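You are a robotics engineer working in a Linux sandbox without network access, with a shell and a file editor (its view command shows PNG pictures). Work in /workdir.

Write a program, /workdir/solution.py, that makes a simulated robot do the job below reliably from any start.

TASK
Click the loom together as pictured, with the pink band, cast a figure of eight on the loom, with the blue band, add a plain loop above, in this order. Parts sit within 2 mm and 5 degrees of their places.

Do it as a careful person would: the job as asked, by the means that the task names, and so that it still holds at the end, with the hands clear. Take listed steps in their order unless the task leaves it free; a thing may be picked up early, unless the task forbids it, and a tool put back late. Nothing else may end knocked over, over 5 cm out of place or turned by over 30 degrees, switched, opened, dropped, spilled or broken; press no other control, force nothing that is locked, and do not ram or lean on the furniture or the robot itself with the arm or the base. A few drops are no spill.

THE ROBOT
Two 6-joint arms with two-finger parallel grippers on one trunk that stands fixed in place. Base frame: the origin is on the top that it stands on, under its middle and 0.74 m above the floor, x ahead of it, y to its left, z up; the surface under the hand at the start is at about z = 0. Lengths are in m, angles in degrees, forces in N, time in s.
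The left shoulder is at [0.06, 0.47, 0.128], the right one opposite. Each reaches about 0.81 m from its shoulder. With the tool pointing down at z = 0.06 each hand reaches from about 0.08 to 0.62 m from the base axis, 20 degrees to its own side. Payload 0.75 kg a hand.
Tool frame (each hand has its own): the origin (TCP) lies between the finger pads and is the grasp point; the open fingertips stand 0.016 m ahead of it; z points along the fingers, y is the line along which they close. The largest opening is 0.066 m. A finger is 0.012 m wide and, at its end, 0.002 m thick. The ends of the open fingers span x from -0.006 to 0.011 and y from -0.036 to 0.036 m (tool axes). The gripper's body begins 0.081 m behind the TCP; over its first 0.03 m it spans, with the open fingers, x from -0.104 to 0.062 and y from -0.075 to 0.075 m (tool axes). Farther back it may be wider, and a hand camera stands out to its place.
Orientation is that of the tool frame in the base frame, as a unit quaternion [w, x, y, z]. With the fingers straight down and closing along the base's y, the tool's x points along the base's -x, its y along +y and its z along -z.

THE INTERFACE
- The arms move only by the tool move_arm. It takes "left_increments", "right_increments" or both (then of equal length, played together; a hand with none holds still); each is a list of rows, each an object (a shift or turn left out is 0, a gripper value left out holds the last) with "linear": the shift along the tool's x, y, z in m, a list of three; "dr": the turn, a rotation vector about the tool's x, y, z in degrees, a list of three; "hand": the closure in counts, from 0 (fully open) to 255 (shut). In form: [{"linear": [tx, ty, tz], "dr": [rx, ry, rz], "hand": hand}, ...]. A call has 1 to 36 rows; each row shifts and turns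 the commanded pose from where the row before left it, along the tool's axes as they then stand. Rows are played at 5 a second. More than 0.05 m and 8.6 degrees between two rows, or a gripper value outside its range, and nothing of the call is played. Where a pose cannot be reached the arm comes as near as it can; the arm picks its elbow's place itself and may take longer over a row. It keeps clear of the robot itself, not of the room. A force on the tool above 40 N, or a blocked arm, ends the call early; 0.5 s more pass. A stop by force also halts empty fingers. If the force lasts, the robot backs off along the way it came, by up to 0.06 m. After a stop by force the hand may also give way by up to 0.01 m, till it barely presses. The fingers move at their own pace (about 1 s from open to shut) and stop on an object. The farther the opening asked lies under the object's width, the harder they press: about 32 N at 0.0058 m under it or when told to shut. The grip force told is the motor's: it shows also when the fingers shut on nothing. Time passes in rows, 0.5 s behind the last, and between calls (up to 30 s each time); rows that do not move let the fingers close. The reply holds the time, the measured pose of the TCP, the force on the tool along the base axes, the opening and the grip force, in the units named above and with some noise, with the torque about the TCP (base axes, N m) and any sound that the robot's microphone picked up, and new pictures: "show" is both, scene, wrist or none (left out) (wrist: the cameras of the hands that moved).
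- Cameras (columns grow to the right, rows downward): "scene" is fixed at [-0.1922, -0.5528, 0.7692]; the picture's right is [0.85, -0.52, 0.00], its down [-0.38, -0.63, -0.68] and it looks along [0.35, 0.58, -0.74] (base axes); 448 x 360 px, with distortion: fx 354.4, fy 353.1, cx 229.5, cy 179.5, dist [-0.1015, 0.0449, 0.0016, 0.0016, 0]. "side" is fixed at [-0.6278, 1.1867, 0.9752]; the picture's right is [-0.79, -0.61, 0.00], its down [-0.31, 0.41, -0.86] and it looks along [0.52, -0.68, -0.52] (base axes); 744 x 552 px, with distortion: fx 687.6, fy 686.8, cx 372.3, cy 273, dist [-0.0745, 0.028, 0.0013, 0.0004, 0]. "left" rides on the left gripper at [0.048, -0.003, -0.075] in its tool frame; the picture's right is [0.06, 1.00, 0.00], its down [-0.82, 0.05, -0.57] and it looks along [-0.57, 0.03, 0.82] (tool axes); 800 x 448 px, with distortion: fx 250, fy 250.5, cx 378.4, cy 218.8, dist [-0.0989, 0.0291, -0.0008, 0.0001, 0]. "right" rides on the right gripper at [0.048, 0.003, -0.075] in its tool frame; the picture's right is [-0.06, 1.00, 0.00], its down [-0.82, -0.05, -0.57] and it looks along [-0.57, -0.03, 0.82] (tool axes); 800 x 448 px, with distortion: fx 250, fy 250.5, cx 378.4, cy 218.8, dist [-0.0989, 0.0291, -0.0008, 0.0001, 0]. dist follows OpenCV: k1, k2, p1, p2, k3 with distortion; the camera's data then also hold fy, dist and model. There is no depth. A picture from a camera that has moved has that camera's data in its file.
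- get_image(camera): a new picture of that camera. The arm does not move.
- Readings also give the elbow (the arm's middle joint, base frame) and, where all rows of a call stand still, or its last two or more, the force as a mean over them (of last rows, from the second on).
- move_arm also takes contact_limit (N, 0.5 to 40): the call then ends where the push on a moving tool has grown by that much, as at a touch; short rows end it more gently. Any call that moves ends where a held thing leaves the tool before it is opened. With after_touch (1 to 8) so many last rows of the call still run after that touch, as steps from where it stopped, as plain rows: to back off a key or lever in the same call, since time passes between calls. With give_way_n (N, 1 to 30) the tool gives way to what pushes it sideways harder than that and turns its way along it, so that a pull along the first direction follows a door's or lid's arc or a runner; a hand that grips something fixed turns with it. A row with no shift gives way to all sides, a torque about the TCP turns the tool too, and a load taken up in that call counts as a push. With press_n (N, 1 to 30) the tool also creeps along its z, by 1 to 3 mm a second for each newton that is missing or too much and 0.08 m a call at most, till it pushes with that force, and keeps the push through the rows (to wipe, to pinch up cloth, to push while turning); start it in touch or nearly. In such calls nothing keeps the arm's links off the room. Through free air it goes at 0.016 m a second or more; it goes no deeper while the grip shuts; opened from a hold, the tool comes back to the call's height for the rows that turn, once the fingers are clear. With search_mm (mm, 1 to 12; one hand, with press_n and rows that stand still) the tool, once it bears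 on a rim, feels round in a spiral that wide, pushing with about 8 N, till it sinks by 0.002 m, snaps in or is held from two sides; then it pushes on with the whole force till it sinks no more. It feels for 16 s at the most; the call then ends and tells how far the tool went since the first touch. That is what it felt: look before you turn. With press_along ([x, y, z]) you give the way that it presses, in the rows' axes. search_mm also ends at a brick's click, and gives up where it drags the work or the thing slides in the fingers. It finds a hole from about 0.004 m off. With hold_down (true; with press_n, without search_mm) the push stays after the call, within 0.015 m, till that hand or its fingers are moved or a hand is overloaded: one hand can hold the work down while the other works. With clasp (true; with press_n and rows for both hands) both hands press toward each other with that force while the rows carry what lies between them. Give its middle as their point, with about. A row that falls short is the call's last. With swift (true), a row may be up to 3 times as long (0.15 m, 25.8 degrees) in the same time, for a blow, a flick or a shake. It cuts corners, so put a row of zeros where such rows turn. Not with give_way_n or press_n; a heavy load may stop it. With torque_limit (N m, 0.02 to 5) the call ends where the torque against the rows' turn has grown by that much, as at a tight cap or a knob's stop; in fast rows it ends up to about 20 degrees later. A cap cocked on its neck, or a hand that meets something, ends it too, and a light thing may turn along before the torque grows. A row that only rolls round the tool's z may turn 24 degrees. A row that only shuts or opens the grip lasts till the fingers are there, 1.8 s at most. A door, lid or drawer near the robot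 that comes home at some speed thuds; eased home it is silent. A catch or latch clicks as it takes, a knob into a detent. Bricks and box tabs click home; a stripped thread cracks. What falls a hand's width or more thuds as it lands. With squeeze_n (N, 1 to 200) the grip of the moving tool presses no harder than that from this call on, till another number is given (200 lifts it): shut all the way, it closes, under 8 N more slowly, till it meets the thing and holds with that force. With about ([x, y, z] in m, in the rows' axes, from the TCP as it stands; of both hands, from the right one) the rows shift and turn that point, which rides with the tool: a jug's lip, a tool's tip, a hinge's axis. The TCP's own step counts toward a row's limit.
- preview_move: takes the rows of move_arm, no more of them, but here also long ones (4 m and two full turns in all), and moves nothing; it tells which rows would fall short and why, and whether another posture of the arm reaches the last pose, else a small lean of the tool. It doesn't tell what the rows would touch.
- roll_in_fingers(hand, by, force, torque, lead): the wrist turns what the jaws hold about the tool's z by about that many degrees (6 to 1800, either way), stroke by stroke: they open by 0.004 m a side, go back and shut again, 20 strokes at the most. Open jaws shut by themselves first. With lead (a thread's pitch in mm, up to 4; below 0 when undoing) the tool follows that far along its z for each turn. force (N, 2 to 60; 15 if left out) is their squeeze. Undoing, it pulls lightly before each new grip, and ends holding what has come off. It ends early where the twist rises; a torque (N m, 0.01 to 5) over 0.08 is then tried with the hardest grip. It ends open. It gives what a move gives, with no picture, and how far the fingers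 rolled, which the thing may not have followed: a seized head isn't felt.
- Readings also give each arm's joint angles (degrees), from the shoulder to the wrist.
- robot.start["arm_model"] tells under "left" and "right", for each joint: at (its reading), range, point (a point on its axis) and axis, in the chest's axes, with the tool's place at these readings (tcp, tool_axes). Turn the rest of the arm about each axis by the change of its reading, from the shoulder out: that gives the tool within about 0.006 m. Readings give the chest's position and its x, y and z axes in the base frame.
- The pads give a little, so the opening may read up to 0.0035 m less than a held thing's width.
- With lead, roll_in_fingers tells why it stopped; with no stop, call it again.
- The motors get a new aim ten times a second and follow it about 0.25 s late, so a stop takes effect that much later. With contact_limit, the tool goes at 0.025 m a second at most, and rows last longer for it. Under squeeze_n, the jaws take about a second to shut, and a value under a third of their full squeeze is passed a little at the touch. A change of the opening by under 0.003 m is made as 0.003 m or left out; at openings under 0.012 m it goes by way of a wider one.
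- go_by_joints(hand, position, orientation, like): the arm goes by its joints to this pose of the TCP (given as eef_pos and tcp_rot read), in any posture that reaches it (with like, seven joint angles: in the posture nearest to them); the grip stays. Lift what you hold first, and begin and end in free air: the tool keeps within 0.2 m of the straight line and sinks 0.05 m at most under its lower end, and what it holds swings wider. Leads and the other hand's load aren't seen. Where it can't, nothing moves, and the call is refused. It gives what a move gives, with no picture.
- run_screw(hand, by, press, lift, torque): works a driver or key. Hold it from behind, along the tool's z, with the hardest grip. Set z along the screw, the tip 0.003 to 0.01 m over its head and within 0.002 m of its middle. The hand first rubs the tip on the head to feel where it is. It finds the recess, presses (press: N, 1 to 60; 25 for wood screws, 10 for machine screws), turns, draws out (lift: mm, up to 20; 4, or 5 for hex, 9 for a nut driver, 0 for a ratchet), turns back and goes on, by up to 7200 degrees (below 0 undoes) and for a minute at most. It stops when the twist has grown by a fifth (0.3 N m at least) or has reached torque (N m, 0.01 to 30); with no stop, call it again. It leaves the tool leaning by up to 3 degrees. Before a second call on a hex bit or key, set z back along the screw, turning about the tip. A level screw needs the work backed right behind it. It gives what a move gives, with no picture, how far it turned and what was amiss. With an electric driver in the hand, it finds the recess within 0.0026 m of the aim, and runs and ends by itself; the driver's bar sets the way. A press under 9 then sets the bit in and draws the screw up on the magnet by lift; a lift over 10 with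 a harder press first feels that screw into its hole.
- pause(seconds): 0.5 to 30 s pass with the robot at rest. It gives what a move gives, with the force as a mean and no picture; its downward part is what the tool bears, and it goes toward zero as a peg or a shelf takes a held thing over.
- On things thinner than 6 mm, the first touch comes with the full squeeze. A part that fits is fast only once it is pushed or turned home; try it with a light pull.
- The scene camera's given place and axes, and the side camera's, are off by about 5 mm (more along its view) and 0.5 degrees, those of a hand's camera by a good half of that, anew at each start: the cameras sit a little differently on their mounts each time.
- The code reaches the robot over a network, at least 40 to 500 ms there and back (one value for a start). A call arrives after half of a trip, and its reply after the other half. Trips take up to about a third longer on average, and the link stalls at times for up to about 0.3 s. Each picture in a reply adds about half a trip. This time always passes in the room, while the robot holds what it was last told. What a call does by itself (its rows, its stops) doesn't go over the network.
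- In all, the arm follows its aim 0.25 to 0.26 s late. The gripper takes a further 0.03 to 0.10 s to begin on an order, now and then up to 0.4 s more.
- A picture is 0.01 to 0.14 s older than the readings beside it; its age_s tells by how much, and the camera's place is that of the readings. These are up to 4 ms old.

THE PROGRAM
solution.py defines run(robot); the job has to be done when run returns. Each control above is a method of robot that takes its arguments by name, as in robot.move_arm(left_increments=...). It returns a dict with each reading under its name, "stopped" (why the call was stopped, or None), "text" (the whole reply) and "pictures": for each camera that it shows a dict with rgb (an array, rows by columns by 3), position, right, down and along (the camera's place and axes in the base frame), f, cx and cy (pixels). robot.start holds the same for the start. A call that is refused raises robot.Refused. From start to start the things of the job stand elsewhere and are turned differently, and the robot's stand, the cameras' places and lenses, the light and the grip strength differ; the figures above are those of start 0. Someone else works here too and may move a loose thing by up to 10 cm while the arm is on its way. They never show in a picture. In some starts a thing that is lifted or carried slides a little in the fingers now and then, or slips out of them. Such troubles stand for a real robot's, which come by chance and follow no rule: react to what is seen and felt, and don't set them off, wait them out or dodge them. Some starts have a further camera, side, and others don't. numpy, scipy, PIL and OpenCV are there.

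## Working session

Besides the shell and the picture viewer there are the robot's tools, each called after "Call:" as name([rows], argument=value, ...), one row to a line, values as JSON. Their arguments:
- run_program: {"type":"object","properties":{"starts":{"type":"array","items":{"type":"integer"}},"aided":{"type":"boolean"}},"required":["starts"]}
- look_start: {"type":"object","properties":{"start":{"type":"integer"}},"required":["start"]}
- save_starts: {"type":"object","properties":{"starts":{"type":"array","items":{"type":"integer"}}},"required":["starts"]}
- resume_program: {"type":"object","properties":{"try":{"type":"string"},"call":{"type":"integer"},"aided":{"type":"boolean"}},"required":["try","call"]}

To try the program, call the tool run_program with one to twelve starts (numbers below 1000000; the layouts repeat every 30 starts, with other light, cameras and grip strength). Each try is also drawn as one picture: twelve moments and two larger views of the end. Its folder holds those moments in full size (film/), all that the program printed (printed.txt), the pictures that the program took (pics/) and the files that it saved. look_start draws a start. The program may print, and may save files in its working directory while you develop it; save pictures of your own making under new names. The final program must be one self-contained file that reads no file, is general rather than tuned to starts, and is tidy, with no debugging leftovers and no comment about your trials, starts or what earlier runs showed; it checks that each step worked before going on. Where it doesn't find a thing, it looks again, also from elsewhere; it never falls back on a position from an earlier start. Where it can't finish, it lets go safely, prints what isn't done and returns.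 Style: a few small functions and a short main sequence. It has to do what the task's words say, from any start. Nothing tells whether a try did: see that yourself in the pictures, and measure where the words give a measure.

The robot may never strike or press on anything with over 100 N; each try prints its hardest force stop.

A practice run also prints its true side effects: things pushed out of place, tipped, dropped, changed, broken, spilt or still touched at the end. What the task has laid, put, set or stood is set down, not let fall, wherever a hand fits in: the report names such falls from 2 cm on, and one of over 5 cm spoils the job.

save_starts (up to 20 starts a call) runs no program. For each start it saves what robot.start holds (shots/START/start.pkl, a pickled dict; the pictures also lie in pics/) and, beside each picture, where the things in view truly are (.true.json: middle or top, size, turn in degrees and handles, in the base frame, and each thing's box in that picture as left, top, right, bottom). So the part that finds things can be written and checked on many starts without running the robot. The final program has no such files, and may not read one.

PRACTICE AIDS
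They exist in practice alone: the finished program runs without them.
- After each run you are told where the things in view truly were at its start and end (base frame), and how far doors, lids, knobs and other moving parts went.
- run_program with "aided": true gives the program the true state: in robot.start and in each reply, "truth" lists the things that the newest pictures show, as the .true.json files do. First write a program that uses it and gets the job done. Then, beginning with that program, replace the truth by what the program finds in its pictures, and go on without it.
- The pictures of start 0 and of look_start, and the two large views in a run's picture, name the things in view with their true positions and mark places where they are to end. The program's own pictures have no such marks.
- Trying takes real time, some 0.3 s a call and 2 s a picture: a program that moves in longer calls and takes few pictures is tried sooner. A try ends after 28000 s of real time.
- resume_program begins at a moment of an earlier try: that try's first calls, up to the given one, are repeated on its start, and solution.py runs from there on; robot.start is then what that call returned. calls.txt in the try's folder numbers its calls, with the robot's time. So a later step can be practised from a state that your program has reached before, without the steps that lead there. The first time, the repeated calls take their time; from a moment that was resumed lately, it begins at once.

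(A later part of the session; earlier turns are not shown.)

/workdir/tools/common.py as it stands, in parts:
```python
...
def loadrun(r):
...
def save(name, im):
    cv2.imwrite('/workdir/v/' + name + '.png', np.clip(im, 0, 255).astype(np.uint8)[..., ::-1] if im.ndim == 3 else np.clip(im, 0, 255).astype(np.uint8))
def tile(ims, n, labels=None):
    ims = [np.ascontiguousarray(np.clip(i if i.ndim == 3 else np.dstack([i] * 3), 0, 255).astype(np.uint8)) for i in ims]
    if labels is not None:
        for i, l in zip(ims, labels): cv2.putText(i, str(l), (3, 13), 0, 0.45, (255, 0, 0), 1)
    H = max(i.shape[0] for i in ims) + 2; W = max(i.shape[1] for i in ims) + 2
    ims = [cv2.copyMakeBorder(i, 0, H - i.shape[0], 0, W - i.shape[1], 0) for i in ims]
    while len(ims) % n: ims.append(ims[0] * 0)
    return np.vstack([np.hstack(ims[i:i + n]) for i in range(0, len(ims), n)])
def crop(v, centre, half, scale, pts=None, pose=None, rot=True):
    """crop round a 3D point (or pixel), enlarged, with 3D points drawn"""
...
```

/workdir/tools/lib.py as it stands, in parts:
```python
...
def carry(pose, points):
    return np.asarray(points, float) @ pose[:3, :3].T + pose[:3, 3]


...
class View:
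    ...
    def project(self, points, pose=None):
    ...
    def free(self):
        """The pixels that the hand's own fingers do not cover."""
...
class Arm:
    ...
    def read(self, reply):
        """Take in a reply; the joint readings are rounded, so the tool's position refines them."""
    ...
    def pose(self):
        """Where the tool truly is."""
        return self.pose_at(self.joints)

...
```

Call:
run_program(starts=[22,23,24,25,26,27,28,29,1,15], aided=true)

```text
start 22: the program ran to its end; ended at 1157 s after 916 calls; force stops 0; side effects: none; picture: runs/055_start22/film.png
truly, at the start (base frame, m): cross piece middle [0.387, -0.202, 0.005], turned 165.0 degrees; cross piece middle [0.102, -0.051, 0.005], turned -68.0 degrees; cross piece middle [0.235, -0.447, 0.005], turned -30.0 degrees; cross piece middle [0.041, -0.257, 0.005], turned 128.0 degrees; peg bar middle [0.308, 0.244, 0.004], turned -179.0 degrees; peg bar middle [0.341, 0.196, 0.004], turned -9.0 degrees; peg bar middle [0.033, 0.134, 0.004], turned -102.0 degrees; peg bar middle [0.363, 0.099, 0.004], turned 163.0 degrees; loom board middle [0.235, -0.03, 0.009], turned -90.0 degrees; leaflet middle [0.559, 0.179, 0.133], turned -89.0 degrees; cast-on chart middle [0.499, -0.25, 0.089], turned -90.0 degrees
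truly, at the end (base frame, m): cross piece middle [0.235, 0.0, 0.019], turned 90.0 degrees; cross piece middle [0.235, -0.12, 0.019], turned -91.0 degrees; cross piece middle [0.235, -0.06, 0.019], turned -90.0 degrees; cross piece middle [0.235, 0.06, 0.019], turned 90.0 degrees; peg bar middle [0.252, 0.03, 0.026], turned -90.0 degrees; peg bar middle [0.218, 0.03, 0.026], turned -90.0 degrees; peg bar middle [0.218, -0.09, 0.026], turned -90.0 degrees; peg bar middle [0.252, -0.09, 0.026], turned -90.0 degrees; pink band middle [0.251, -0.131, 0.025]; loom board middle [0.235, -0.03, 0.009], turned -90.0 degrees; blue band middle [0.252, -0.13, 0.03]; cast-on chart middle [0.499, -0.25, 0.089], turned -90.0 degrees; notebook middle [0.535, -0.59, 0.007], turned -82.0 degrees; leaflet middle [0.559, 0.179, 0.133], turned -89.0 degrees
TROUBLE 263 the right arm was stopped (stopped in row 5 (right hand): the held thing left the tool; the commanded pose is now the measured one) w=0.0000
cpu 72 calls 916 t 1157

start 23: the program ran to its end; ended at 1459 s after 1026 calls; force stops 0; side effects: none; picture: runs/055_start23/film.png
truly, at the start (base frame, m): cross piece middle [0.124, -0.173, 0.005], turned -159.0 degrees; cross piece middle [0.14, -0.284, 0.005], turned -166.0 degrees; cross piece middle [0.304, -0.118, 0.005], turned -142.0 degrees; cross piece middle [0.304, -0.286, 0.005], turned 97.0 degrees; peg bar middle [0.129, -0.078, 0.004], turned -108.0 degrees; peg bar middle [0.035, 0.099, 0.004], turned -17.0 degrees; peg bar middle [0.339, 0.142, 0.004], turned 98.0 degrees; peg bar middle [0.256, 0.241, 0.004], turned -115.0 degrees; loom board middle [0.235, -0.08, 0.009], turned -90.0 degrees; leaflet middle [0.514, 0.197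, 0.133], turned -86.0 degrees; cast-on chart middle [0.499, -0.3, 0.089], turned -90.0 degrees
truly, at the end (base frame, m): cross piece middle [0.235, -0.05, 0.019], turned -90.0 degrees; cross piece middle [0.235, -0.17, 0.019], turned -90.0 degrees; cross piece middle [0.235, 0.01, 0.019], turned -90.0 degrees; cross piece middle [0.235, -0.11, 0.019], turned 90.0 degrees; peg bar middle [0.252, -0.14, 0.026], turned -90.0 degrees; peg bar middle [0.218, -0.02, 0.026], turned -90.0 degrees; peg bar middle [0.218, -0.14, 0.026], turned -90.0 degrees; peg bar middle [0.252, -0.02, 0.026], turned -90.0 degrees; pink band middle [0.252, -0.181, 0.025]; loom board middle [0.235, -0.08, 0.009], turned -90.0 degrees; blue band middle [0.252, -0.18, 0.03]; cast-on chart middle [0.499, -0.3, 0.089], turned -90.0 degrees; notebook middle [0.535, -0.64, 0.007], turned -82.0 degrees; leaflet middle [0.514, 0.197, 0.133], turned -86.0 degrees
cpu 123 calls 1026 t 1459

start 24: the program ran to its end; ended at 1301 s after 1054 calls; force stops 0; side effects: none; picture: runs/055_start24/film.png
truly, at the start (base frame, m): cross piece middle [0.238, -0.361, 0.005], turned -135.0 degrees; cross piece middle [0.092, -0.185, 0.005], turned -36.0 degrees; cross piece middle [0.295, -0.25, 0.005], turned -145.0 degrees; cross piece middle [0.018, -0.281, 0.005], turned -127.0 degrees; peg bar middle [0.208, 0.168, 0.004], turned -88.0 degrees; peg bar middle [0.086, 0.193, 0.004], turned 143.0 degrees; peg bar middle [0.09, -0.027, 0.004], turned -103.0 degrees; peg bar middle [0.254, 0.001, 0.004], turned -101.0 degrees; pink band middle [0.295, -0.054, 0.015]; loom board middle [0.185, -0.08, 0.009], turned -90.0 degrees; blue band middle [0.295, -0.106, 0.015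]; cast-on chart middle [0.449, -0.3, 0.089], turned -90.0 degrees; leaflet middle [0.501, 0.121, 0.133], turned -87.0 degrees; notebook middle [0.485, -0.64, 0.007], turned -82.0 degrees
truly, at the end (base frame, m): cross piece middle [0.185, -0.11, 0.019], turned -90.0 degrees; cross piece middle [0.185, 0.01, 0.019], turned -90.0 degrees; cross piece middle [0.185, -0.17, 0.019], turned -90.0 degrees; cross piece middle [0.185, -0.05, 0.019], turned -90.0 degrees; peg bar middle [0.202, -0.02, 0.026], turned -90.0 degrees; peg bar middle [0.202, -0.14, 0.026], turned -90.0 degrees; peg bar middle [0.168, -0.02, 0.026], turned -90.0 degrees; peg bar middle [0.168, -0.14, 0.026], turned -90.0 degrees; pink band middle [0.202, -0.181, 0.025]; loom board middle [0.185, -0.08, 0.009], turned -90.0 degrees; blue band middle [0.202, -0.18, 0.03]; cast-on chart middle [0.449, -0.3, 0.089], turned -90.0 degrees; notebook middle [0.485, -0.64, 0.007], turned -82.0 degrees; leaflet middle [0.501, 0.121, 0.133], turned -87.0 degrees
TROUBLE 401 a peg bar was missed w=0.0340
cpu 89 calls 1054 t 1301

start 25: the program ran to its end; ended at 1331 s after 971 calls; force stops 0; side effects: none; picture: runs/055_start25/film.png
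truly, at the start (base frame, m): cross piece middle [0.378, -0.111, 0.005], turned -178.0 degrees; cross piece middle [0.215, -0.188, 0.005], turned 54.0 degrees; cross piece middle [0.42, 0.141, 0.005], turned -180.0 degrees; cross piece middle [0.343, -0.214, 0.005], turned -160.0 degrees; peg bar middle [0.398, 0.266, 0.004], turned 92.0 degrees; peg bar middle [0.34, 0.145, 0.006], turned 83.0 degrees; peg bar middle [0.076, 0.142, 0.004], turned 10.0 degrees; peg bar middle [0.277, 0.257, 0.004], turned -102.0 degrees; loom board middle [0.235, 0.02, 0.009], turned -90.0 degrees; cast-on chart middle [0.499, -0.2, 0.089], turned -90.0 degrees; leaflet middle [0.563, 0.21, 0.133], turned -91.0 degrees
truly, at the end (base frame, m): cross piece middle [0.235, -0.07, 0.019], turned -90.0 degrees; cross piece middle [0.235, 0.05, 0.019], turned 90.0 degrees; cross piece middle [0.235, 0.11, 0.019], turned -90.0 degrees; cross piece middle [0.235, -0.01, 0.019], turned -90.0 degrees; peg bar middle [0.218, 0.08, 0.026], turned -90.0 degrees; peg bar middle [0.218, -0.04, 0.026], turned -90.0 degrees; peg bar middle [0.252, 0.08, 0.026], turned -90.0 degrees; peg bar middle [0.252, -0.04, 0.026], turned -90.0 degrees; pink band middle [0.252, -0.081, 0.027]; loom board middle [0.235, 0.02, 0.009], turned -90.0 degrees; blue band middle [0.252, -0.08, 0.03]; notebook middle [0.535, -0.54, 0.007], turned -82.0 degrees; cast-on chart middle [0.499, -0.2, 0.089], turned -90.0 degrees; leaflet middle [0.563, 0.21, 0.133], turned -91.0 degrees
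cpu 84 calls 971 t 1331

start 26: the program ran to its end; ended at 1330 s after 997 calls; force stops 0; side effects: none; picture: runs/055_start26/film.png
truly, at the start (base frame, m): cross piece middle [0.096, -0.093, 0.005], turned 163.0 degrees; cross piece middle [0.402, -0.238, 0.005], turned -135.0 degrees; cross piece middle [0.356, -0.149, 0.005], turned -62.0 degrees; cross piece middle [0.362, -0.061, 0.005], turned -28.0 degrees; peg bar middle [0.351, 0.289, 0.004], turned -140.0 degrees; peg bar middle [0.233, 0.36, 0.004], turned -24.0 degrees; peg bar middle [0.157, 0.172, 0.004], turned 9.0 degrees; peg bar middle [0.396, 0.181, 0.004], turned -143.0 degrees; loom board middle [0.285, 0.07, 0.009], turned -90.0 degrees; cast-on chart middle [0.549, -0.15, 0.089], turned -90.0 degrees; leaflet middle [0.587, 0.24, 0.133], turned -89.0 degrees
truly, at the end (base frame, m): cross piece middle [0.285, 0.16, 0.019], turned 90.0 degrees; cross piece middle [0.285, -0.02, 0.019], turned -90.0 degrees; cross piece middle [0.285, 0.1, 0.019], turned -90.0 degrees; cross piece middle [0.285, 0.04, 0.019], turned -90.0 degrees; peg bar middle [0.302, 0.01, 0.026], turned -90.0 degrees; peg bar middle [0.302, 0.13, 0.026], turned -90.0 degrees; peg bar middle [0.268, 0.13, 0.026], turned -90.0 degrees; peg bar middle [0.268, 0.01, 0.026], turned -90.0 degrees; pink band middle [0.302, -0.031, 0.026]; loom board middle [0.285, 0.07, 0.009], turned -90.0 degrees; blue band middle [0.302, -0.03, 0.029]; notebook middle [0.585, -0.49, 0.007], turned -82.0 degrees; leaflet middle [0.587, 0.24, 0.133], turned -89.0 degrees
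cpu 102 calls 997 t 1330

start 27: the program ran to its end; ended at 1467 s after 1091 calls; force stops 0; side effects: none; picture: runs/055_start27/film.png
truly, at the start (base frame, m): cross piece middle [0.253, -0.23, 0.005], turned -47.0 degrees; cross piece middle [0.256, -0.308, 0.005], turned 169.0 degrees; cross piece middle [0.38, -0.138, 0.005], turned 20.0 degrees; cross piece middle [0.399, -0.054, 0.005], turned 165.0 degrees; peg bar middle [0.106, 0.323, 0.004], turned 11.0 degrees; peg bar middle [0.158, 0.214, 0.004], turned -126.0 degrees; peg bar middle [0.343, 0.375, 0.004], turned -97.0 degrees; peg bar middle [0.35, 0.165, 0.004], turned -50.0 degrees; loom board middle [0.235, 0.02, 0.009], turned -90.0 degrees; leaflet middle [0.543, 0.223, 0.133], turned -85.0 degrees; cast-on chart middle [0.499, -0.2, 0.089], turned -90.0 degrees
truly, at the end (base frame, m): cross piece middle [0.235, 0.05, 0.019], turned -90.0 degrees; cross piece middle [0.235, 0.11, 0.019], turned -90.0 degrees; cross piece middle [0.235, -0.01, 0.019], turned 90.0 degrees; cross piece middle [0.235, -0.07, 0.019], turned 90.0 degrees; peg bar middle [0.252, 0.08, 0.026], turned -90.0 degrees; peg bar middle [0.252, -0.04, 0.026], turned -90.0 degrees; peg bar middle [0.218, 0.08, 0.026], turned -90.0 degrees; peg bar middle [0.218, -0.04, 0.026], turned -90.0 degrees; pink band middle [0.252, -0.081, 0.026]; loom board middle [0.235, 0.02, 0.009], turned -90.0 degrees; blue band middle [0.252, -0.08, 0.031]; notebook middle [0.535, -0.54, 0.007], turned -82.0 degrees; cast-on chart middle [0.499, -0.2, 0.089], turned -90.0 degrees; leaflet middle [0.543, 0.223, 0.133], turned -85.0 degrees
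cpu 83 calls 1091 t 1466

start 28: the program ran to its end; ended at 1343 s after 1060 calls; force stops 0; side effects: none; picture: runs/055_start28/film.png
truly, at the start (base frame, m): cross piece middle [0.329, -0.08, 0.005], turned -102.0 degrees; cross piece middle [0.313, -0.207, 0.005], turned -66.0 degrees; cross piece middle [0.106, -0.227, 0.005], turned 75.0 degrees; cross piece middle [0.08, -0.128, 0.005], turned 20.0 degrees; peg bar middle [0.102, 0.146, 0.004], turned 78.0 degrees; peg bar middle [0.222, 0.271, 0.004], turned 47.0 degrees; peg bar middle [0.351, 0.235, 0.004], turned -128.0 degrees; peg bar middle [0.012, 0.229, 0.004], turned 99.0 degrees; loom board middle [0.235, 0.02, 0.009], turned -90.0 degrees; cast-on chart middle [0.499, -0.2, 0.089], turned -90.0 degrees; leaflet middle [0.528, 0.182, 0.133], turned -92.0 degrees
truly, at the end (base frame, m): cross piece middle [0.235, 0.05, 0.019], turned -90.0 degrees; cross piece middle [0.235, 0.11, 0.019], turned -89.0 degrees; cross piece middle [0.235, -0.01, 0.019], turned 90.0 degrees; cross piece middle [0.235, -0.07, 0.019], turned 90.0 degrees; peg bar middle [0.218, -0.04, 0.026], turned -90.0 degrees; peg bar middle [0.218, 0.08, 0.026], turned -90.0 degrees; peg bar middle [0.252, 0.08, 0.026], turned -90.0 degrees; peg bar middle [0.252, -0.04, 0.026], turned -90.0 degrees; pink band middle [0.252, -0.081, 0.025]; loom board middle [0.235, 0.02, 0.009], turned -90.0 degrees; blue band middle [0.252, -0.08, 0.03]; notebook middle [0.535, -0.54, 0.007], turned -82.0 degrees; cast-on chart middle [0.499, -0.2, 0.089], turned -90.0 degrees; leaflet middle [0.528, 0.182, 0.133], turned -92.0 degrees
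TROUBLE 762 a peg bar was missed w=0.0340
TROUBLE 808 the left arm was stopped (stopped in row 6 (left hand): the held thing left the tool; the commanded pose is now the measured one) w=0.0000
cpu 95 calls 1060 t 1343

start 29: the program ran to its end; ended at 1424 s after 1136 calls; force stops 0; side effects: none; picture: runs/055_start29/film.png
truly, at the start (base frame, m): cross piece middle [0.12, -0.267, 0.005], turned -174.0 degrees; cross piece middle [0.096, -0.056, 0.005], turned 168.0 degrees; cross piece middle [0.365, -0.146, 0.005], turned 70.0 degrees; cross piece middle [0.063, -0.23, 0.005], turned -149.0 degrees; peg bar middle [0.367, 0.334, 0.004], turned 76.0 degrees; peg bar middle [0.293, 0.363, 0.004], turned -103.0 degrees; peg bar middle [0.37, 0.156, 0.004], turned 116.0 degrees; peg bar middle [0.124, 0.299, 0.004], turned -101.0 degrees; loom board middle [0.235, 0.02, 0.009], turned -90.0 degrees; leaflet middle [0.533, 0.191, 0.133], turned -92.0 degrees; cast-on chart middle [0.499, -0.2, 0.089], turned -90.0 degrees
truly, at the end (base frame, m): cross piece middle [0.235, -0.07, 0.019], turned -90.0 degrees; cross piece middle [0.235, 0.11, 0.019], turned 90.0 degrees; cross piece middle [0.235, -0.01, 0.019], turned 90.0 degrees; cross piece middle [0.235, 0.05, 0.019], turned -90.0 degrees; peg bar middle [0.218, -0.04, 0.026], turned -90.0 degrees; peg bar middle [0.252, 0.08, 0.026], turned -90.0 degrees; peg bar middle [0.218, 0.08, 0.026], turned -90.0 degrees; peg bar middle [0.252, -0.04, 0.026], turned -90.0 degrees; pink band middle [0.252, -0.081, 0.026]; loom board middle [0.235, 0.02, 0.009], turned -90.0 degrees; blue band middle [0.252, -0.08, 0.03]; notebook middle [0.535, -0.54, 0.007], turned -82.0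 degrees; cast-on chart middle [0.499, -0.2, 0.089], turned -90.0 degrees; leaflet middle [0.533, 0.191, 0.133], turned -92.0 degrees
TROUBLE 892 a peg bar was not where it had been w=0.0659
cpu 93 calls 1136 t 1424

start 1: the program ran to its end; ended at 1349 s after 894 calls; force stops 0; side effects: none; picture: runs/055_start1/film.png
truly, at the start (base frame, m): cross piece middle [0.207, -0.308, 0.005], turned 66.0 degrees; cross piece middle [0.272, -0.407, 0.005], turned -111.0 degrees; cross piece middle [0.301, -0.509, 0.005], turned -59.0 degrees; cross piece middle [0.023, -0.247, 0.005], turned 26.0 degrees; peg bar middle [0.132, 0.087, 0.004], turned -156.0 degrees; peg bar middle [0.317, 0.18, 0.004], turned 170.0 degrees; peg bar middle [0.108, -0.13, 0.004], turned -57.0 degrees; peg bar middle [0.331, 0.072, 0.004], turned 157.0 degrees; loom board middle [0.235, -0.13, 0.009], turned -90.0 degrees; cast-on chart middle [0.499, -0.35, 0.089], turned -90.0 degrees; notebook middle [0.535, -0.69, 0.007], turned -82.0 degrees
truly, at the end (base frame, m): cross piece middle [0.235, -0.04, 0.019], turned 90.0 degrees; cross piece middle [0.235, -0.22, 0.019], turned -90.0 degrees; cross piece middle [0.235, -0.16, 0.019], turned -90.0 degrees; cross piece middle [0.235, -0.1, 0.019], turned 90.0 degrees; peg bar middle [0.218, -0.19, 0.026], turned -90.0 degrees; peg bar middle [0.252, -0.07, 0.026], turned -90.0 degrees; peg bar middle [0.252, -0.19, 0.026], turned -90.0 degrees; peg bar middle [0.218, -0.07, 0.026], turned -90.0 degrees; pink band middle [0.252, -0.231, 0.026]; loom board middle [0.235, -0.13, 0.009], turned -90.0 degrees; blue band middle [0.252, -0.23, 0.031]; cast-on chart middle [0.499, -0.35, 0.089], turned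 -90.0 degrees; notebook middle [0.535, -0.69, 0.007], turned -82.0 degrees
TROUBLE 285 the right arm was stopped (stopped in row 5 (right hand): the held thing left the tool; the commanded pose is now the measured one) w=0.0000
cpu 92 calls 894 t 1349

start 15: the program ran to its end; ended at 1480 s after 1121 calls; force stops 0; side effects: none; picture: runs/055_start15/film.png
truly, at the start (base frame, m): cross piece middle [0.139, -0.165, 0.005], turned 12.0 degrees; cross piece middle [0.216, -0.316, 0.005], turned 180.0 degrees; cross piece middle [0.076, -0.178, 0.005], turned -95.0 degrees; cross piece middle [0.279, -0.196, 0.005], turned -50.0 degrees; peg bar middle [0.026, 0.167, 0.004], turned -11.0 degrees; peg bar middle [0.268, 0.194, 0.004], turned -93.0 degrees; peg bar middle [0.251, 0.404, 0.004], turned 135.0 degrees; peg bar middle [0.123, -0.062, 0.004], turned -85.0 degrees; loom board middle [0.185, 0.02, 0.009], turned -90.0 degrees; cast-on chart middle [0.449, -0.2, 0.089], turned -90.0 degrees; leaflet middle [0.489, 0.265, 0.133], turned -85.0 degrees
truly, at the end (base frame, m): cross piece middle [0.185, 0.05, 0.019], turned 90.0 degrees; cross piece middle [0.185, -0.01, 0.019], turned 90.0 degrees; cross piece middle [0.185, -0.07, 0.019], turned -90.0 degrees; cross piece middle [0.185, 0.11, 0.019], turned -90.0 degrees; peg bar middle [0.168, 0.08, 0.026], turned -90.0 degrees; peg bar middle [0.202, 0.08, 0.026], turned -90.0 degrees; peg bar middle [0.202, -0.04, 0.026], turned -90.0 degrees; peg bar middle [0.168, -0.04, 0.026], turned -90.0 degrees; pink band middle [0.202, -0.081, 0.024]; loom board middle [0.185, 0.02, 0.009], turned -90.0 degrees; blue band middle [0.202, -0.08, 0.03]; notebook middle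 [0.485, -0.54, 0.007], turned -82.0 degrees; leaflet middle [0.489, 0.265, 0.133], turned -85.0 degrees; cast-on chart middle [0.449, -0.2, 0.089], turned -90.0 degrees
TROUBLE 689 a peg bar was missed w=0.0339
cpu 126 calls 1121 t 1480
```

```bash
cd /workdir && cp -r src src_bak8 && cat src/60_bands.py && cat tools/bz.py
```

```text
# ---------------------------------------------------------------- the bands

# How a band shows in a picture's tints, whether it is crossed, and how far down the pegs it goes (mm).
Band = namedtuple('Band', 'name shade crossed depth')
PINK = Band('pink band', lambda blue, magenta: np.minimum(-blue / 0.3, magenta / 0.5), True, 11)
BLUE = Band('blue band', lambda blue, magenta: np.minimum((blue - 0.55) / 0.4, (0.25 - magenta) / 0.2), False, 6)
RING, RING_MIDDLE, PINCH = 8.3 * MM, 15 * MM, 3.7 * MM
SEAT, ROW = 13.6 * MM, 16.7 * MM


def band_colour(view, band, points):
    """How clearly a picture shows the band's colour at these rows of points: 1 fully, 0 hardly, less not at all."""
    return sample(np.float32(np.clip(band.shade(*view.tints()), -1.5, 1)), view.project(points))


def pinch(scene, arm, ring, yaws=(90, -90), heights=(0, 0.05)):
    """A tool pose at the top of a standing ring, whose axis is its frame's x; with these yaws it takes the ring by its faces."""
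    for bend, lean, yaw in product((60, 45, 30), (0, 12, 24, 36, -12, -24), yaws):
        pose = ring @ turn('x', lean) @ shift(z=RING - PINCH) @ turn('z', yaw) @ DOWN @ shift(*-TIP)
        if all(scene.allows(arm, shift(z=z) @ pose, margin=4) for z in heights) and arm.solve(pose)[2] > bend:
            return shift(z=heights[0]) @ pose
    raise Trouble('the band stand is out of reach')


def find_ring(view, band, ring, along):
    """The frame of the ring whose upper half a picture shows in the stand, up to so many mm along it from a guess."""
    arc = carry(turn('y', 90), circle(0, 7.9, 0, 40)[10:31])
    places = np.mgrid[-5:5.1:0.25, -along:along + 0.1:0.5, :1].reshape(3, -1).T * MM
    scores = band_colour(view, band, carry(ring, places[:, None] + arc)).mean(1)
    scores -= np.median(scores)
    say('  ring', view.name, round(scores.max(), 2), places[scores > 0.85 * scores.max()].mean(0) / MM)  #DBG
    if scores.max() < 0.3:
        raise Trouble('the %s is not in the stand' % band.name)
    return ring @ shift(*places[scores > 0.85 * scores.max()].mean(0))


def take_band(scene, arm, band):
    """Find a band in the stand by its colour, from its side and then edge on; pinch its top and lift it out."""
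    ring = scene.board @ shift(STAND, 0, RING_MIDDLE)
    for yaws, height, along in (((180, 0), 0.045, 45), ((90, -90), 0.025, 0)):
        scene.travel(arm, pinch(scene, arm, ring, yaws, [height]), opening=0.03)
        ring = find_ring(arm.look(), band, ring, along)
    arm.grip(0.014)
    descend(arm, pinch(scene, arm, ring))
    arm.grip(0)
    arm.load = TIP[None] + [0, 0, 2 * RING]
    rise(arm, 0.04)


class Casting:
    """The last two pegs of a row: one hand casts on them, leaning outward, while the other watches along the row.

    Places are in mm from the top of the inner peg: x toward the outer peg, y aside and z up.
    """

    def __init__(self, scene, arm, row, lean, spin, twist):
        self.scene, self.arm, self.watcher = scene, arm, scene.arms[arm.sign > 0]
        self.pegs = scene.board @ flat(row, 0.09 * arm.sign, 90 * arm.sign, SEAT + PEG_TOP * MM)
        self.lean, self.spin, self.twist = lean, spin, twist

    def tool(self, x, y, z, twisted):
        place = shift(x * MM, y * MM, z * MM)
        return self.pegs @ place @ self.lean @ turn('z', 90 + self.spin + twisted * self.twist) @ DOWN @ shift(*-TIP)

    def is_possible(self):
        stops = (3, 30, 0), (40, 20, 0), (40, -12, 0), (21, 2, 0.33), (21, 2, 0.67), (40, -12, 1), (40, 20, 1), (3, 30, 1)
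        poses = [self.tool(x, 0, z, roll) for x, z, roll in stops]
        return (all(self.scene.allows(self.arm, pose, margin=4) for pose in poses)
                and abs(np.diff([self.arm.solve(pose)[5] for pose in poses])).max() < 90
                and self.viewpoint() is not None and self.scene.permits(self.arm, poses))

    def viewpoint(self):
        """A pose of the watching hand with its camera over the row, clear of the casting hand."""
        sights = carry(self.pegs, np.array([[x, y, 0] for x in (-10, 28) for y in (-10, 10)]) * MM)
        hull = np.r_[HAND_HULL, finger_points(FULL_OPEN)]
        for back, tilt, yaw in product((0.03, 0.045, 0.06), (20, 35, 50, 5), (180, 160, 200, 135, 225, 90, 270)):
            place = shift(-back, 0, 0.11) @ turn('y', -tilt) @ turn('z', yaw) @ DOWN @ shift(*-self.watcher.mount[:3, 3])
            if (carry(place, hull)[:, 0].max() < -0.015 and self.scene.allows(self.watcher, self.pegs @ place, 0.02, 4)
                    and self.watcher.sees(self.pegs @ place, sights).all()):
                return self.pegs @ place
        return None

    def steer(self, stops, within=1.0):
        for stop in stops:
            self.arm.move(self.tool(*stop), stride=0.005)
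            self.arm.settle(self.tool(*stop), within, max(within, 1.0), 4)
            say('    steer', np.round(stop, 1), (inv(self.pegs) @ self.arm.pose - inv(self.pegs) @ self.tool(*stop))[:3, 3] / MM, self.arm.force)  #DBG

    def sides(self, view, band, x, z):
        """How far the band reaches toward -y and toward +y where it passes a place along the row; zeros if it does not."""
        points = np.moveaxis(np.mgrid[x - 0.5:x + 0.6:0.5, -15:15:0.2, z:z + 0.5][..., 0], 0, -1)
        colour = band_colour(view, band, carry(self.pegs, points * MM)).clip(0).mean(0)
        asides = points[0, colour > max(0.2, 0.4 * colour.max()), 1]
        if x in (-2, 3.5, 17, 20, 31): say('    sides', view.name, band.name, x, z, round(colour.max(), 2), asides[[0, -1]] if len(asides) else None)  #DBG
        return asides[[0, -1]] * [-1, 1] if len(asides) else np.zeros(2)

    def centred(self, sides, lever):
        """Where aside the fingertips bring a band with these sides over the row, were they to move so many times as far as it."""
        return carry(inv(self.pegs) @ self.arm.pose, TIP)[1] / MM + lever * (sides[0] - sides[1]) / 2

    def is_hooked(self, view, band, z):
        """Whether the band passes round the inner peg, and crosses itself beyond it if it should."""
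        sides = np.array([self.sides(view, band, x, z) for x in range(4, 15, 2)])
        say('    hooked', view.name, band.name, z, -sides[:, 0], sides[:, 1])  #DBG
        if band.crossed:
            return sides[0].min() > 0.6 and 0 < sides.sum(1).min() < 3.5
        return sides[0].min() > 3.4 and np.median(sides.sum(1)) > 6

    def is_on(self, view, band):
        return self.is_hooked(view, band, -0.8 * band.depth) and self.sides(view, band, 17, -0.8 * band.depth).min() > 2.9

    def way_on(self, band, before, after):
        """The stops that hang the ring under the fingers on the inner peg, roll the hand and stretch it past the outer peg."""
        self.steer([(3, 0, 30, before), (3, 0, 14, before)])
        sides = self.sides(sight_board(self.scene, self.watcher), band, -2, 9)
        if not sides.any():
            raise Trouble('the %s was lost' % band.name)
        aside = self.centred(sides, 1) * (sides.sum() > 10)
        rolls = np.linspace(before, after, 4 if band.crossed else 1)
        return ([(3, aside, 14, before), (1, aside, 3, before), (10, aside / 2, 3, before)]
                + [(18, 0, 4, roll) for roll in rolls] + [(27, 0, 3.5, after)])

    def sink(self, x, y, depth, roll):
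        """Lower the fingertips behind the outer peg, swaying to work both strands off its cap; tells whether they got down."""
        for sway, z in ((0.4, -1), (0.4, -3), (-2.3, -3.5), (2.3, -5), (0, -depth / 2 - 3), (0, -depth)):
            self.steer([(x, y + sway, z, roll)], 0.8)
            if self.arm.force[2] > 2 * TOUCH:
                return False
        return True

    def lower(self, band, roll):
        """Centre the stretched band and lower it over the outer peg; tells whether it went round both."""
        x, bias = 27.0, 0.0
        for _ in range(4):
            view = self.watcher.look()
            if not (self.sides(view, band, 20, 2).any() and self.sides(view, band, 3.5, -3).any()):
                return False
            y = self.centred(self.sides(view, band, 20, 2), 1.35) + bias
            self.steer([(x, y + 0.4, 2.5, roll)], 0.7)
            if self.sink(x, y, band.depth, roll):
                view = self.watcher.look()
                sides = self.sides(view, band, 17, -0.8 * band.depth)
                if sides.min() > 3.1:
                    return self.is_hooked(view, band, -0.8 * band.depth)
                bias += 0.7 * np.sign(sides[0] - sides[1])
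            else:
                x += 1.5
            self.steer([(x, y, 2.5, roll)])
        return False

    def release(self, band, roll):
        """Open the fingers and draw them back; a band that clings to a corner of theirs is slipped off sideways."""
        self.arm.grip(0.004)
        self.arm.load = NOTHING
        for aside in (-13, 13, -18, 18):
            self.steer([(37, 0, -band.depth, roll)], 2.0)
            if not self.sides(self.watcher.look(), band, 31, -band.depth).any():
                break
            self.steer([(31, aside, -band.depth, roll)], 2.0)
        self.steer([(40, 0, 20, roll)], 3.0)

    def lay(self, band):
        """Cast the band that the hand holds, and let go of it; each new attempt starts from the hand's other roll."""
        self.scene.travel(self.arm, self.tool(3, 0, 30, 0))
        sight_board(self.scene, self.arm)
        self.scene.travel(self.watcher, self.viewpoint(), opening=FULL_OPEN)
        checkpoint(self.scene, 'band in hand')  #DBG
        for before in (0, 1) * 4:
            after = before ^ band.crossed
            stops = self.way_on(band, before, after)
            self.steer(stops[1:], 1.2)
            if self.lower(band, after):
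                return self.release(band, after)
            self.steer(stops[::-1], 2.0)
        raise Trouble('the %s did not go round the pegs' % band.name)


def choose_casting(scene):
    """The most even way to cast at the loom's right end, where the pegs' caps overhang against the band's pull."""
    leans = [turn('z', heading) @ turn('y', slant) for heading, slant in ((0, 45), (15, 43), (25, 42))]
    turns = (0, -180), (15, -180), (-15, -165), (-15, -150), (30, -180)
    for lean, (spin, twist), row in product(leans, turns, (ROW, -ROW)):
        casting = Casting(scene, scene.arms[1], row, lean, spin, twist)
        if casting.is_possible():
            return casting
    raise Trouble('no two pegs are within reach')


def cast(scene, band):
    """Take a band from the stand and lay it round the two pegs."""
    scene.map_parts()
    scene.casting = casting = scene.casting or choose_casting(scene)
    say(band.name, casting.arm.side, casting.spin, casting.twist, (inv(scene.board) @ casting.pegs)[:2, 3] / MM); EXTRA['A'] = casting.pegs  #DBG
    scene.make_way(casting.arm)
    take_band(scene, casting.arm, band)
    casting.lay(band)
    if not casting.is_on(casting.watcher.look(), band):
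        raise Trouble('the %s does not lie as it should' % band.name)
"""bz.py batch: true band heights (inner end, outer end) over the last views of each cast"""
from common import *
import re
for d in sorted(glob.glob('/workdir/runs/%s_*'%sys.argv[1]),key=lambda d:int(d.split('start')[1])):
    log=pickle.load(open(d+'/log.pkl','rb')); T=dict(log['truth']); V={v['name']:v for v in log['views']}; D=open(d+'/dbg.txt').read(); o=''
    for b in ('pink','blue'):
        m=re.findall(r'hooked (\w+) %s'%b,D)
        if not m: continue
        n=int(m[-1][1:]); o+=' | '+b
        for k in range(n-int(sys.argv[2]),n+1):
            t=[t for t in T[V['l%d'%k]['call']] if t['name']==b+' band']
            if t:
                c=np.array(t[0]['corners'])*1e3; c=c[np.argsort(-c[:,1])]
                o+=' L%.0f:%.1f/%.1f'%(c[0,1]-c[-1,1],c[:2,2].mean(),c[2:,2].mean())
    print(d.split('start')[1],o)
```

```bash
cd /workdir/tools && cat bands.py | head -30; python bz.py 055 1; ls ../runs/055_start22/ ../runs/055_start22/film
```

```text
"""bands.py run:name,run:name ... [scale ncol]: crops round the two pegs from several runs"""
from common import *
scale=float(sys.argv[2]) if len(sys.argv)>2 else 4; n=int(sys.argv[3]) if len(sys.argv)>3 else 4
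half=eval(sys.argv[4]) if len(sys.argv)>4 else (42,45)
ims=[];labels=[];cache={}
for it in sys.argv[1].split(','):
    r,k=it.split(':')
    if r not in cache: cache={r:loadrun(r)}
    log,V=cache[r]; A=log['extra']['A']
    pts=carry(A,np.concatenate([circle(x,3.3,0) for x in (0,20)]))
    ims.append(crop(V[k],carry(A,[0.010,0,-0.003]),half,scale,pts)); labels.append(it)
save('a',tile(ims,n,labels))
1  | pink L26:26.0/26.5 L26:26.0/26.5 | blue L25:29.0/32.0 L25:29.0/32.0
15  | pink L26:23.0/25.5 L26:23.0/25.5 | blue L24:29.0/30.5 L24:29.0/30.5
22  | pink L25:25.0/26.0 L25:25.0/26.0 | blue L25:29.0/31.0 L25:29.0/31.0
23  | pink L25:25.0/26.0 L25:25.0/26.0 | blue L24:29.0/31.0 L24:29.0/31.0
24  | pink L26:24.0/26.0 L26:24.0/26.0 | blue L25:28.0/31.0 L25:28.0/31.0
25  | pink L26:27.0/27.5 L26:27.0/27.5 | blue L25:28.5/31.0 L25:28.5/31.0
26  | pink L26:25.0/26.5 L26:25.0/26.5 | blue L24:29.0/29.5 L24:29.0/29.5
27  | pink L26:27.0/25.5 L26:27.0/25.5 | blue L25:29.0/31.5 L25:29.0/31.5
28  | pink L26:25.0/26.5 L26:25.0/26.5 | blue L24:29.0/30.5 L24:29.0/30.5
29  | pink L25:27.5/25.5 L25:27.5/25.5 | blue L24:29.0/31.0 L24:29.0/31.0
../runs/055_start22/:
calls.txt
ck_165.pkl
ck_208.pkl
ck_248.pkl
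ck_263.pkl
ck_274.pkl
ck_323.pkl
ck_367.pkl
ck_442.pkl
ck_479.pkl
ck_555.pkl
ck_595.pkl
ck_644.pkl
ck_678.pkl
ck_717.pkl
ck_769.pkl
ck_795.pkl
ck_845.pkl
ck_876.pkl
dbg.txt
film
film.png
log.pkl
pics
printed.txt
solution.py

../runs/055_start22/film:
00_0s.png
01_36s.png
02_76s.png
03_121s.png
04_170s.png
05_266s.png
06_416s.png
07_573s.png
08_746s.png
09_870s.png
10_1019s.png
11_1157s.png
```

```bash
cd /workdir/tools && cat > last.py <<'EOF'
"""last.py batch: the watcher's last view of the pink and of the blue band in each run"""
from common import *
import re
ims=[];labels=[]
for d in sorted(glob.glob('/workdir/runs/%s_*'%sys.argv[1]),key=lambda d:int(d.split('start')[1])):
    log,V=loadrun(os.path.basename(d)); D=open(d+'/dbg.txt').read()
    for b in ('pink','blue'):
        m=re.findall(r'hooked (\w+) %s'%b,D)
        if m: ims.append(crop(V[m[-1]],carry(log['extra']['A'],[0.010,0,-0.008]),(26,36),4.5)); labels.append(d.split('start')[1]+' '+b)
save('a',tile(ims,6,labels))
EOF
python last.py 055
```

```text
(no output)
```

View /workdir/v/a.png

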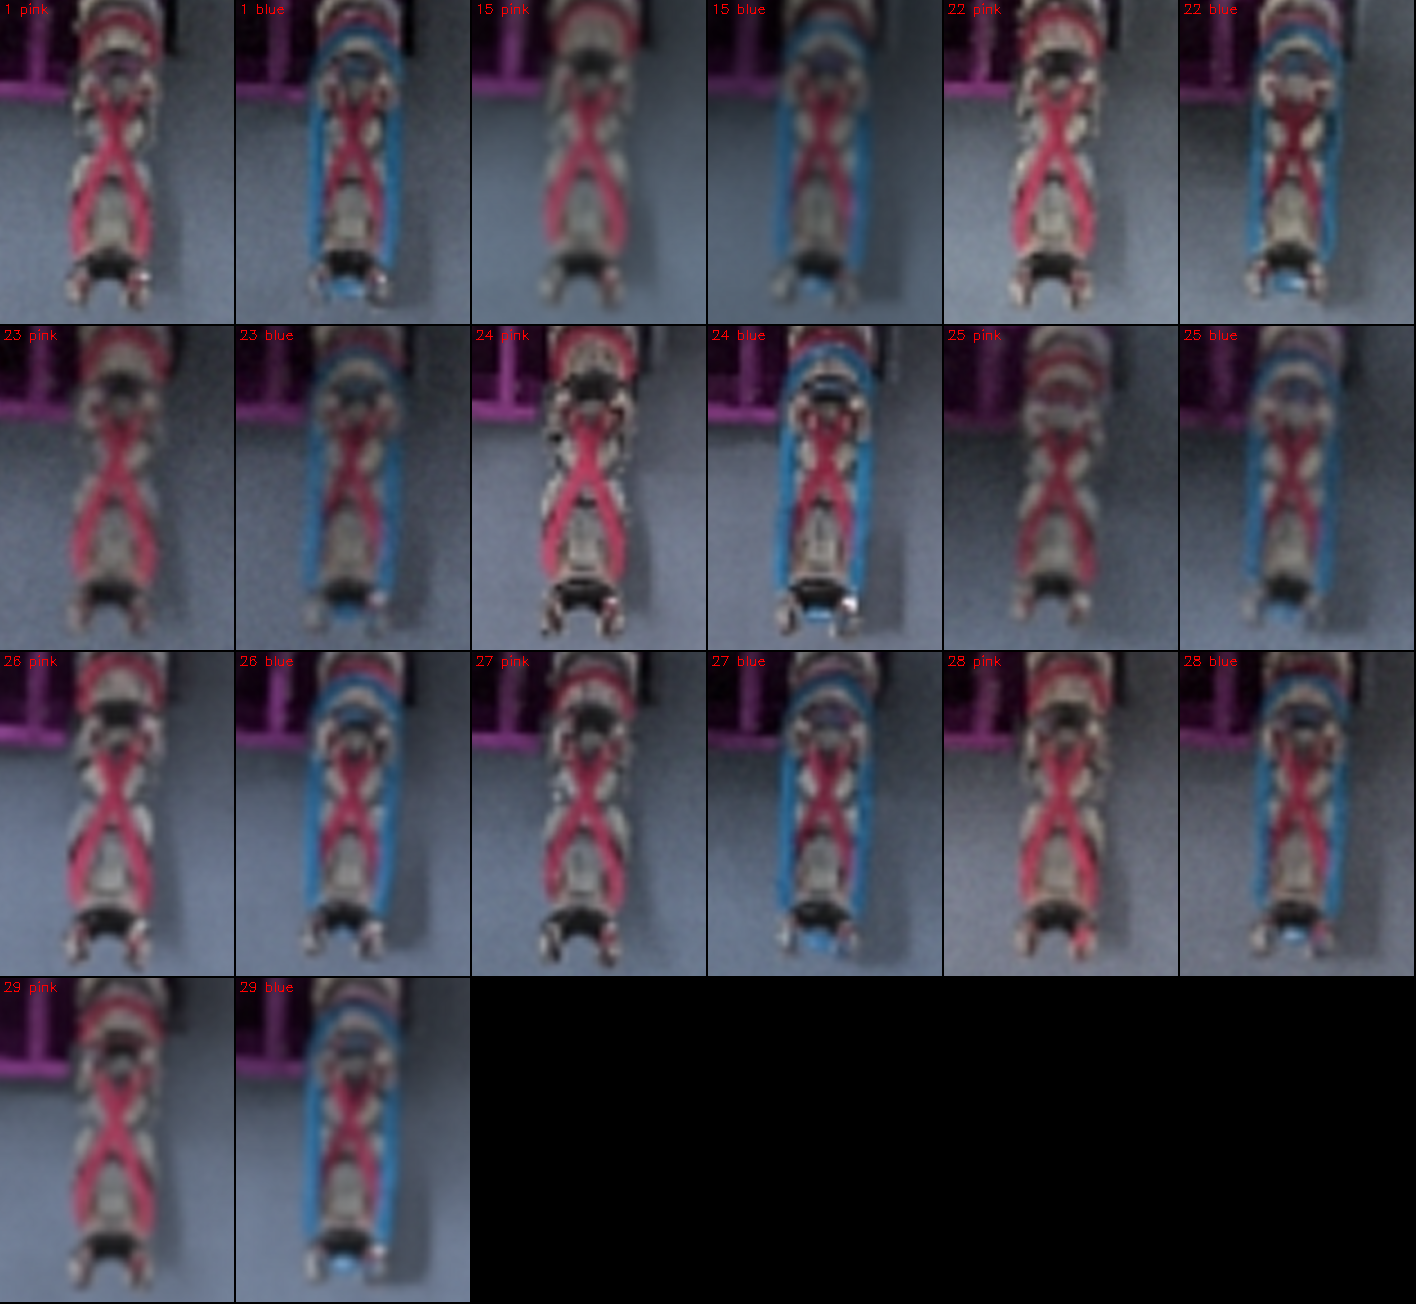

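View /workdir/runs/055_start22/film.png

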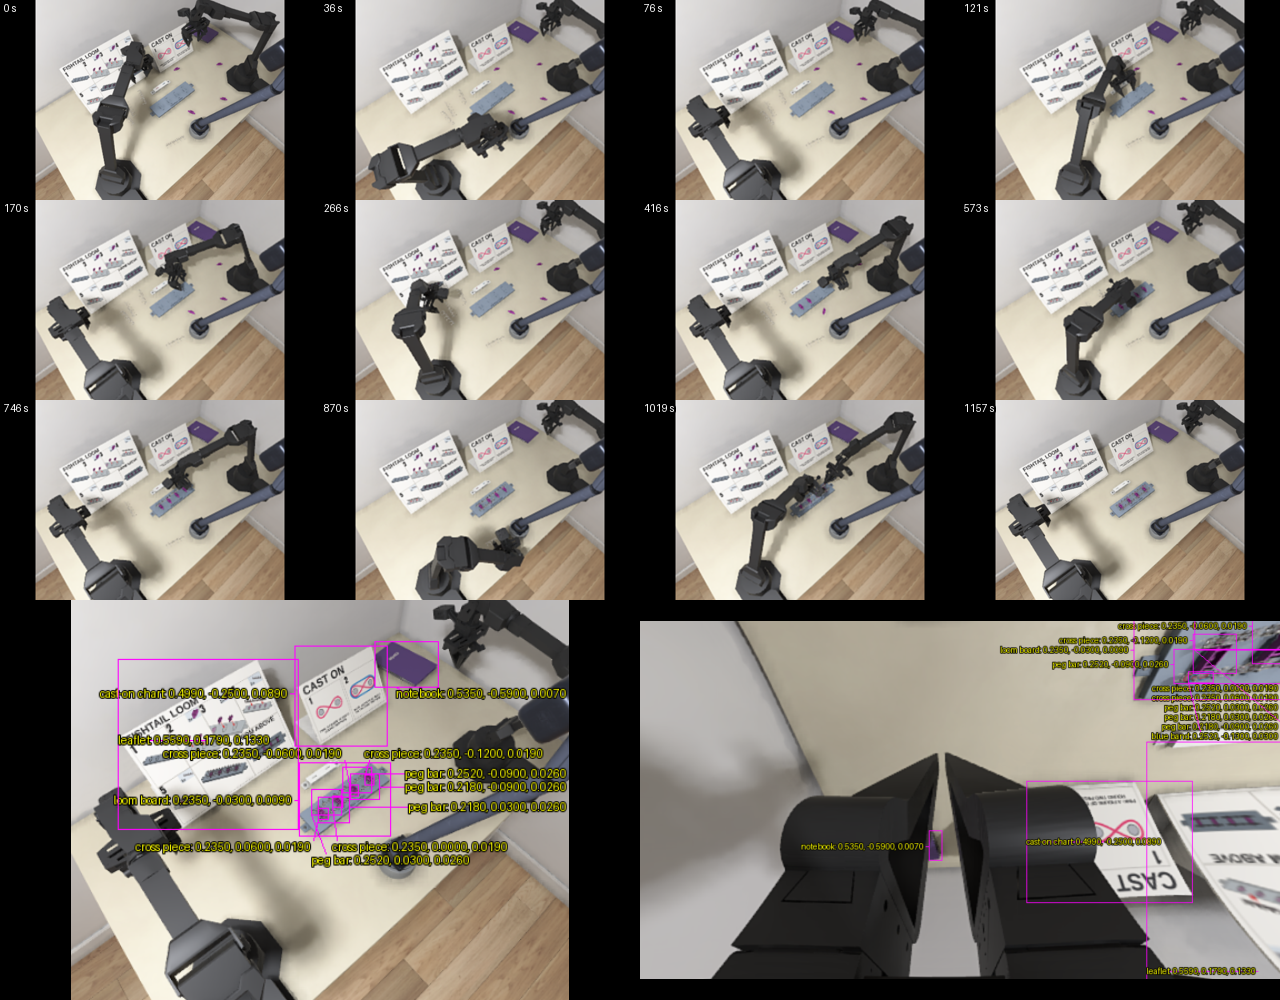

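```bash
cd /workdir; ls -t v/*.png | head -20
```

```text
v/a.png
v/b.png
v/c.png
v/m2.png
v/m.png
v/m1.png
```

```bash
cd /workdir/tools && cat > t102.py <<'EOF'
from common import *
log,V=loadrun('055_start22')
def best(c,n):
    S=[]
    for k,v in V.items():
        u=v.project(np.array(c)); l=carry(inv(v.pose),c)
        if l[2]>0 and 100<u[0]<700 and 50<u[1]<330 and v.free[int(u[1]),int(u[0])]>0 and v.pose[0,3]<c[0]-0.05: S.append((norm(l),k))
    return [k for _,k in sorted(S)[:n]]
c=[0.499,-0.25,0.089]; l=[0.559,0.179,0.133]
print(best(c,3),best(l,3))
ims=[V[k].picture[::-1,::-1] for k in best(c,2)+best(l,2)]
save('a',tile(ims,2))
EOF
python t102.py
```

```text
['r3', 'r4'] ['l2', 'l37']
```

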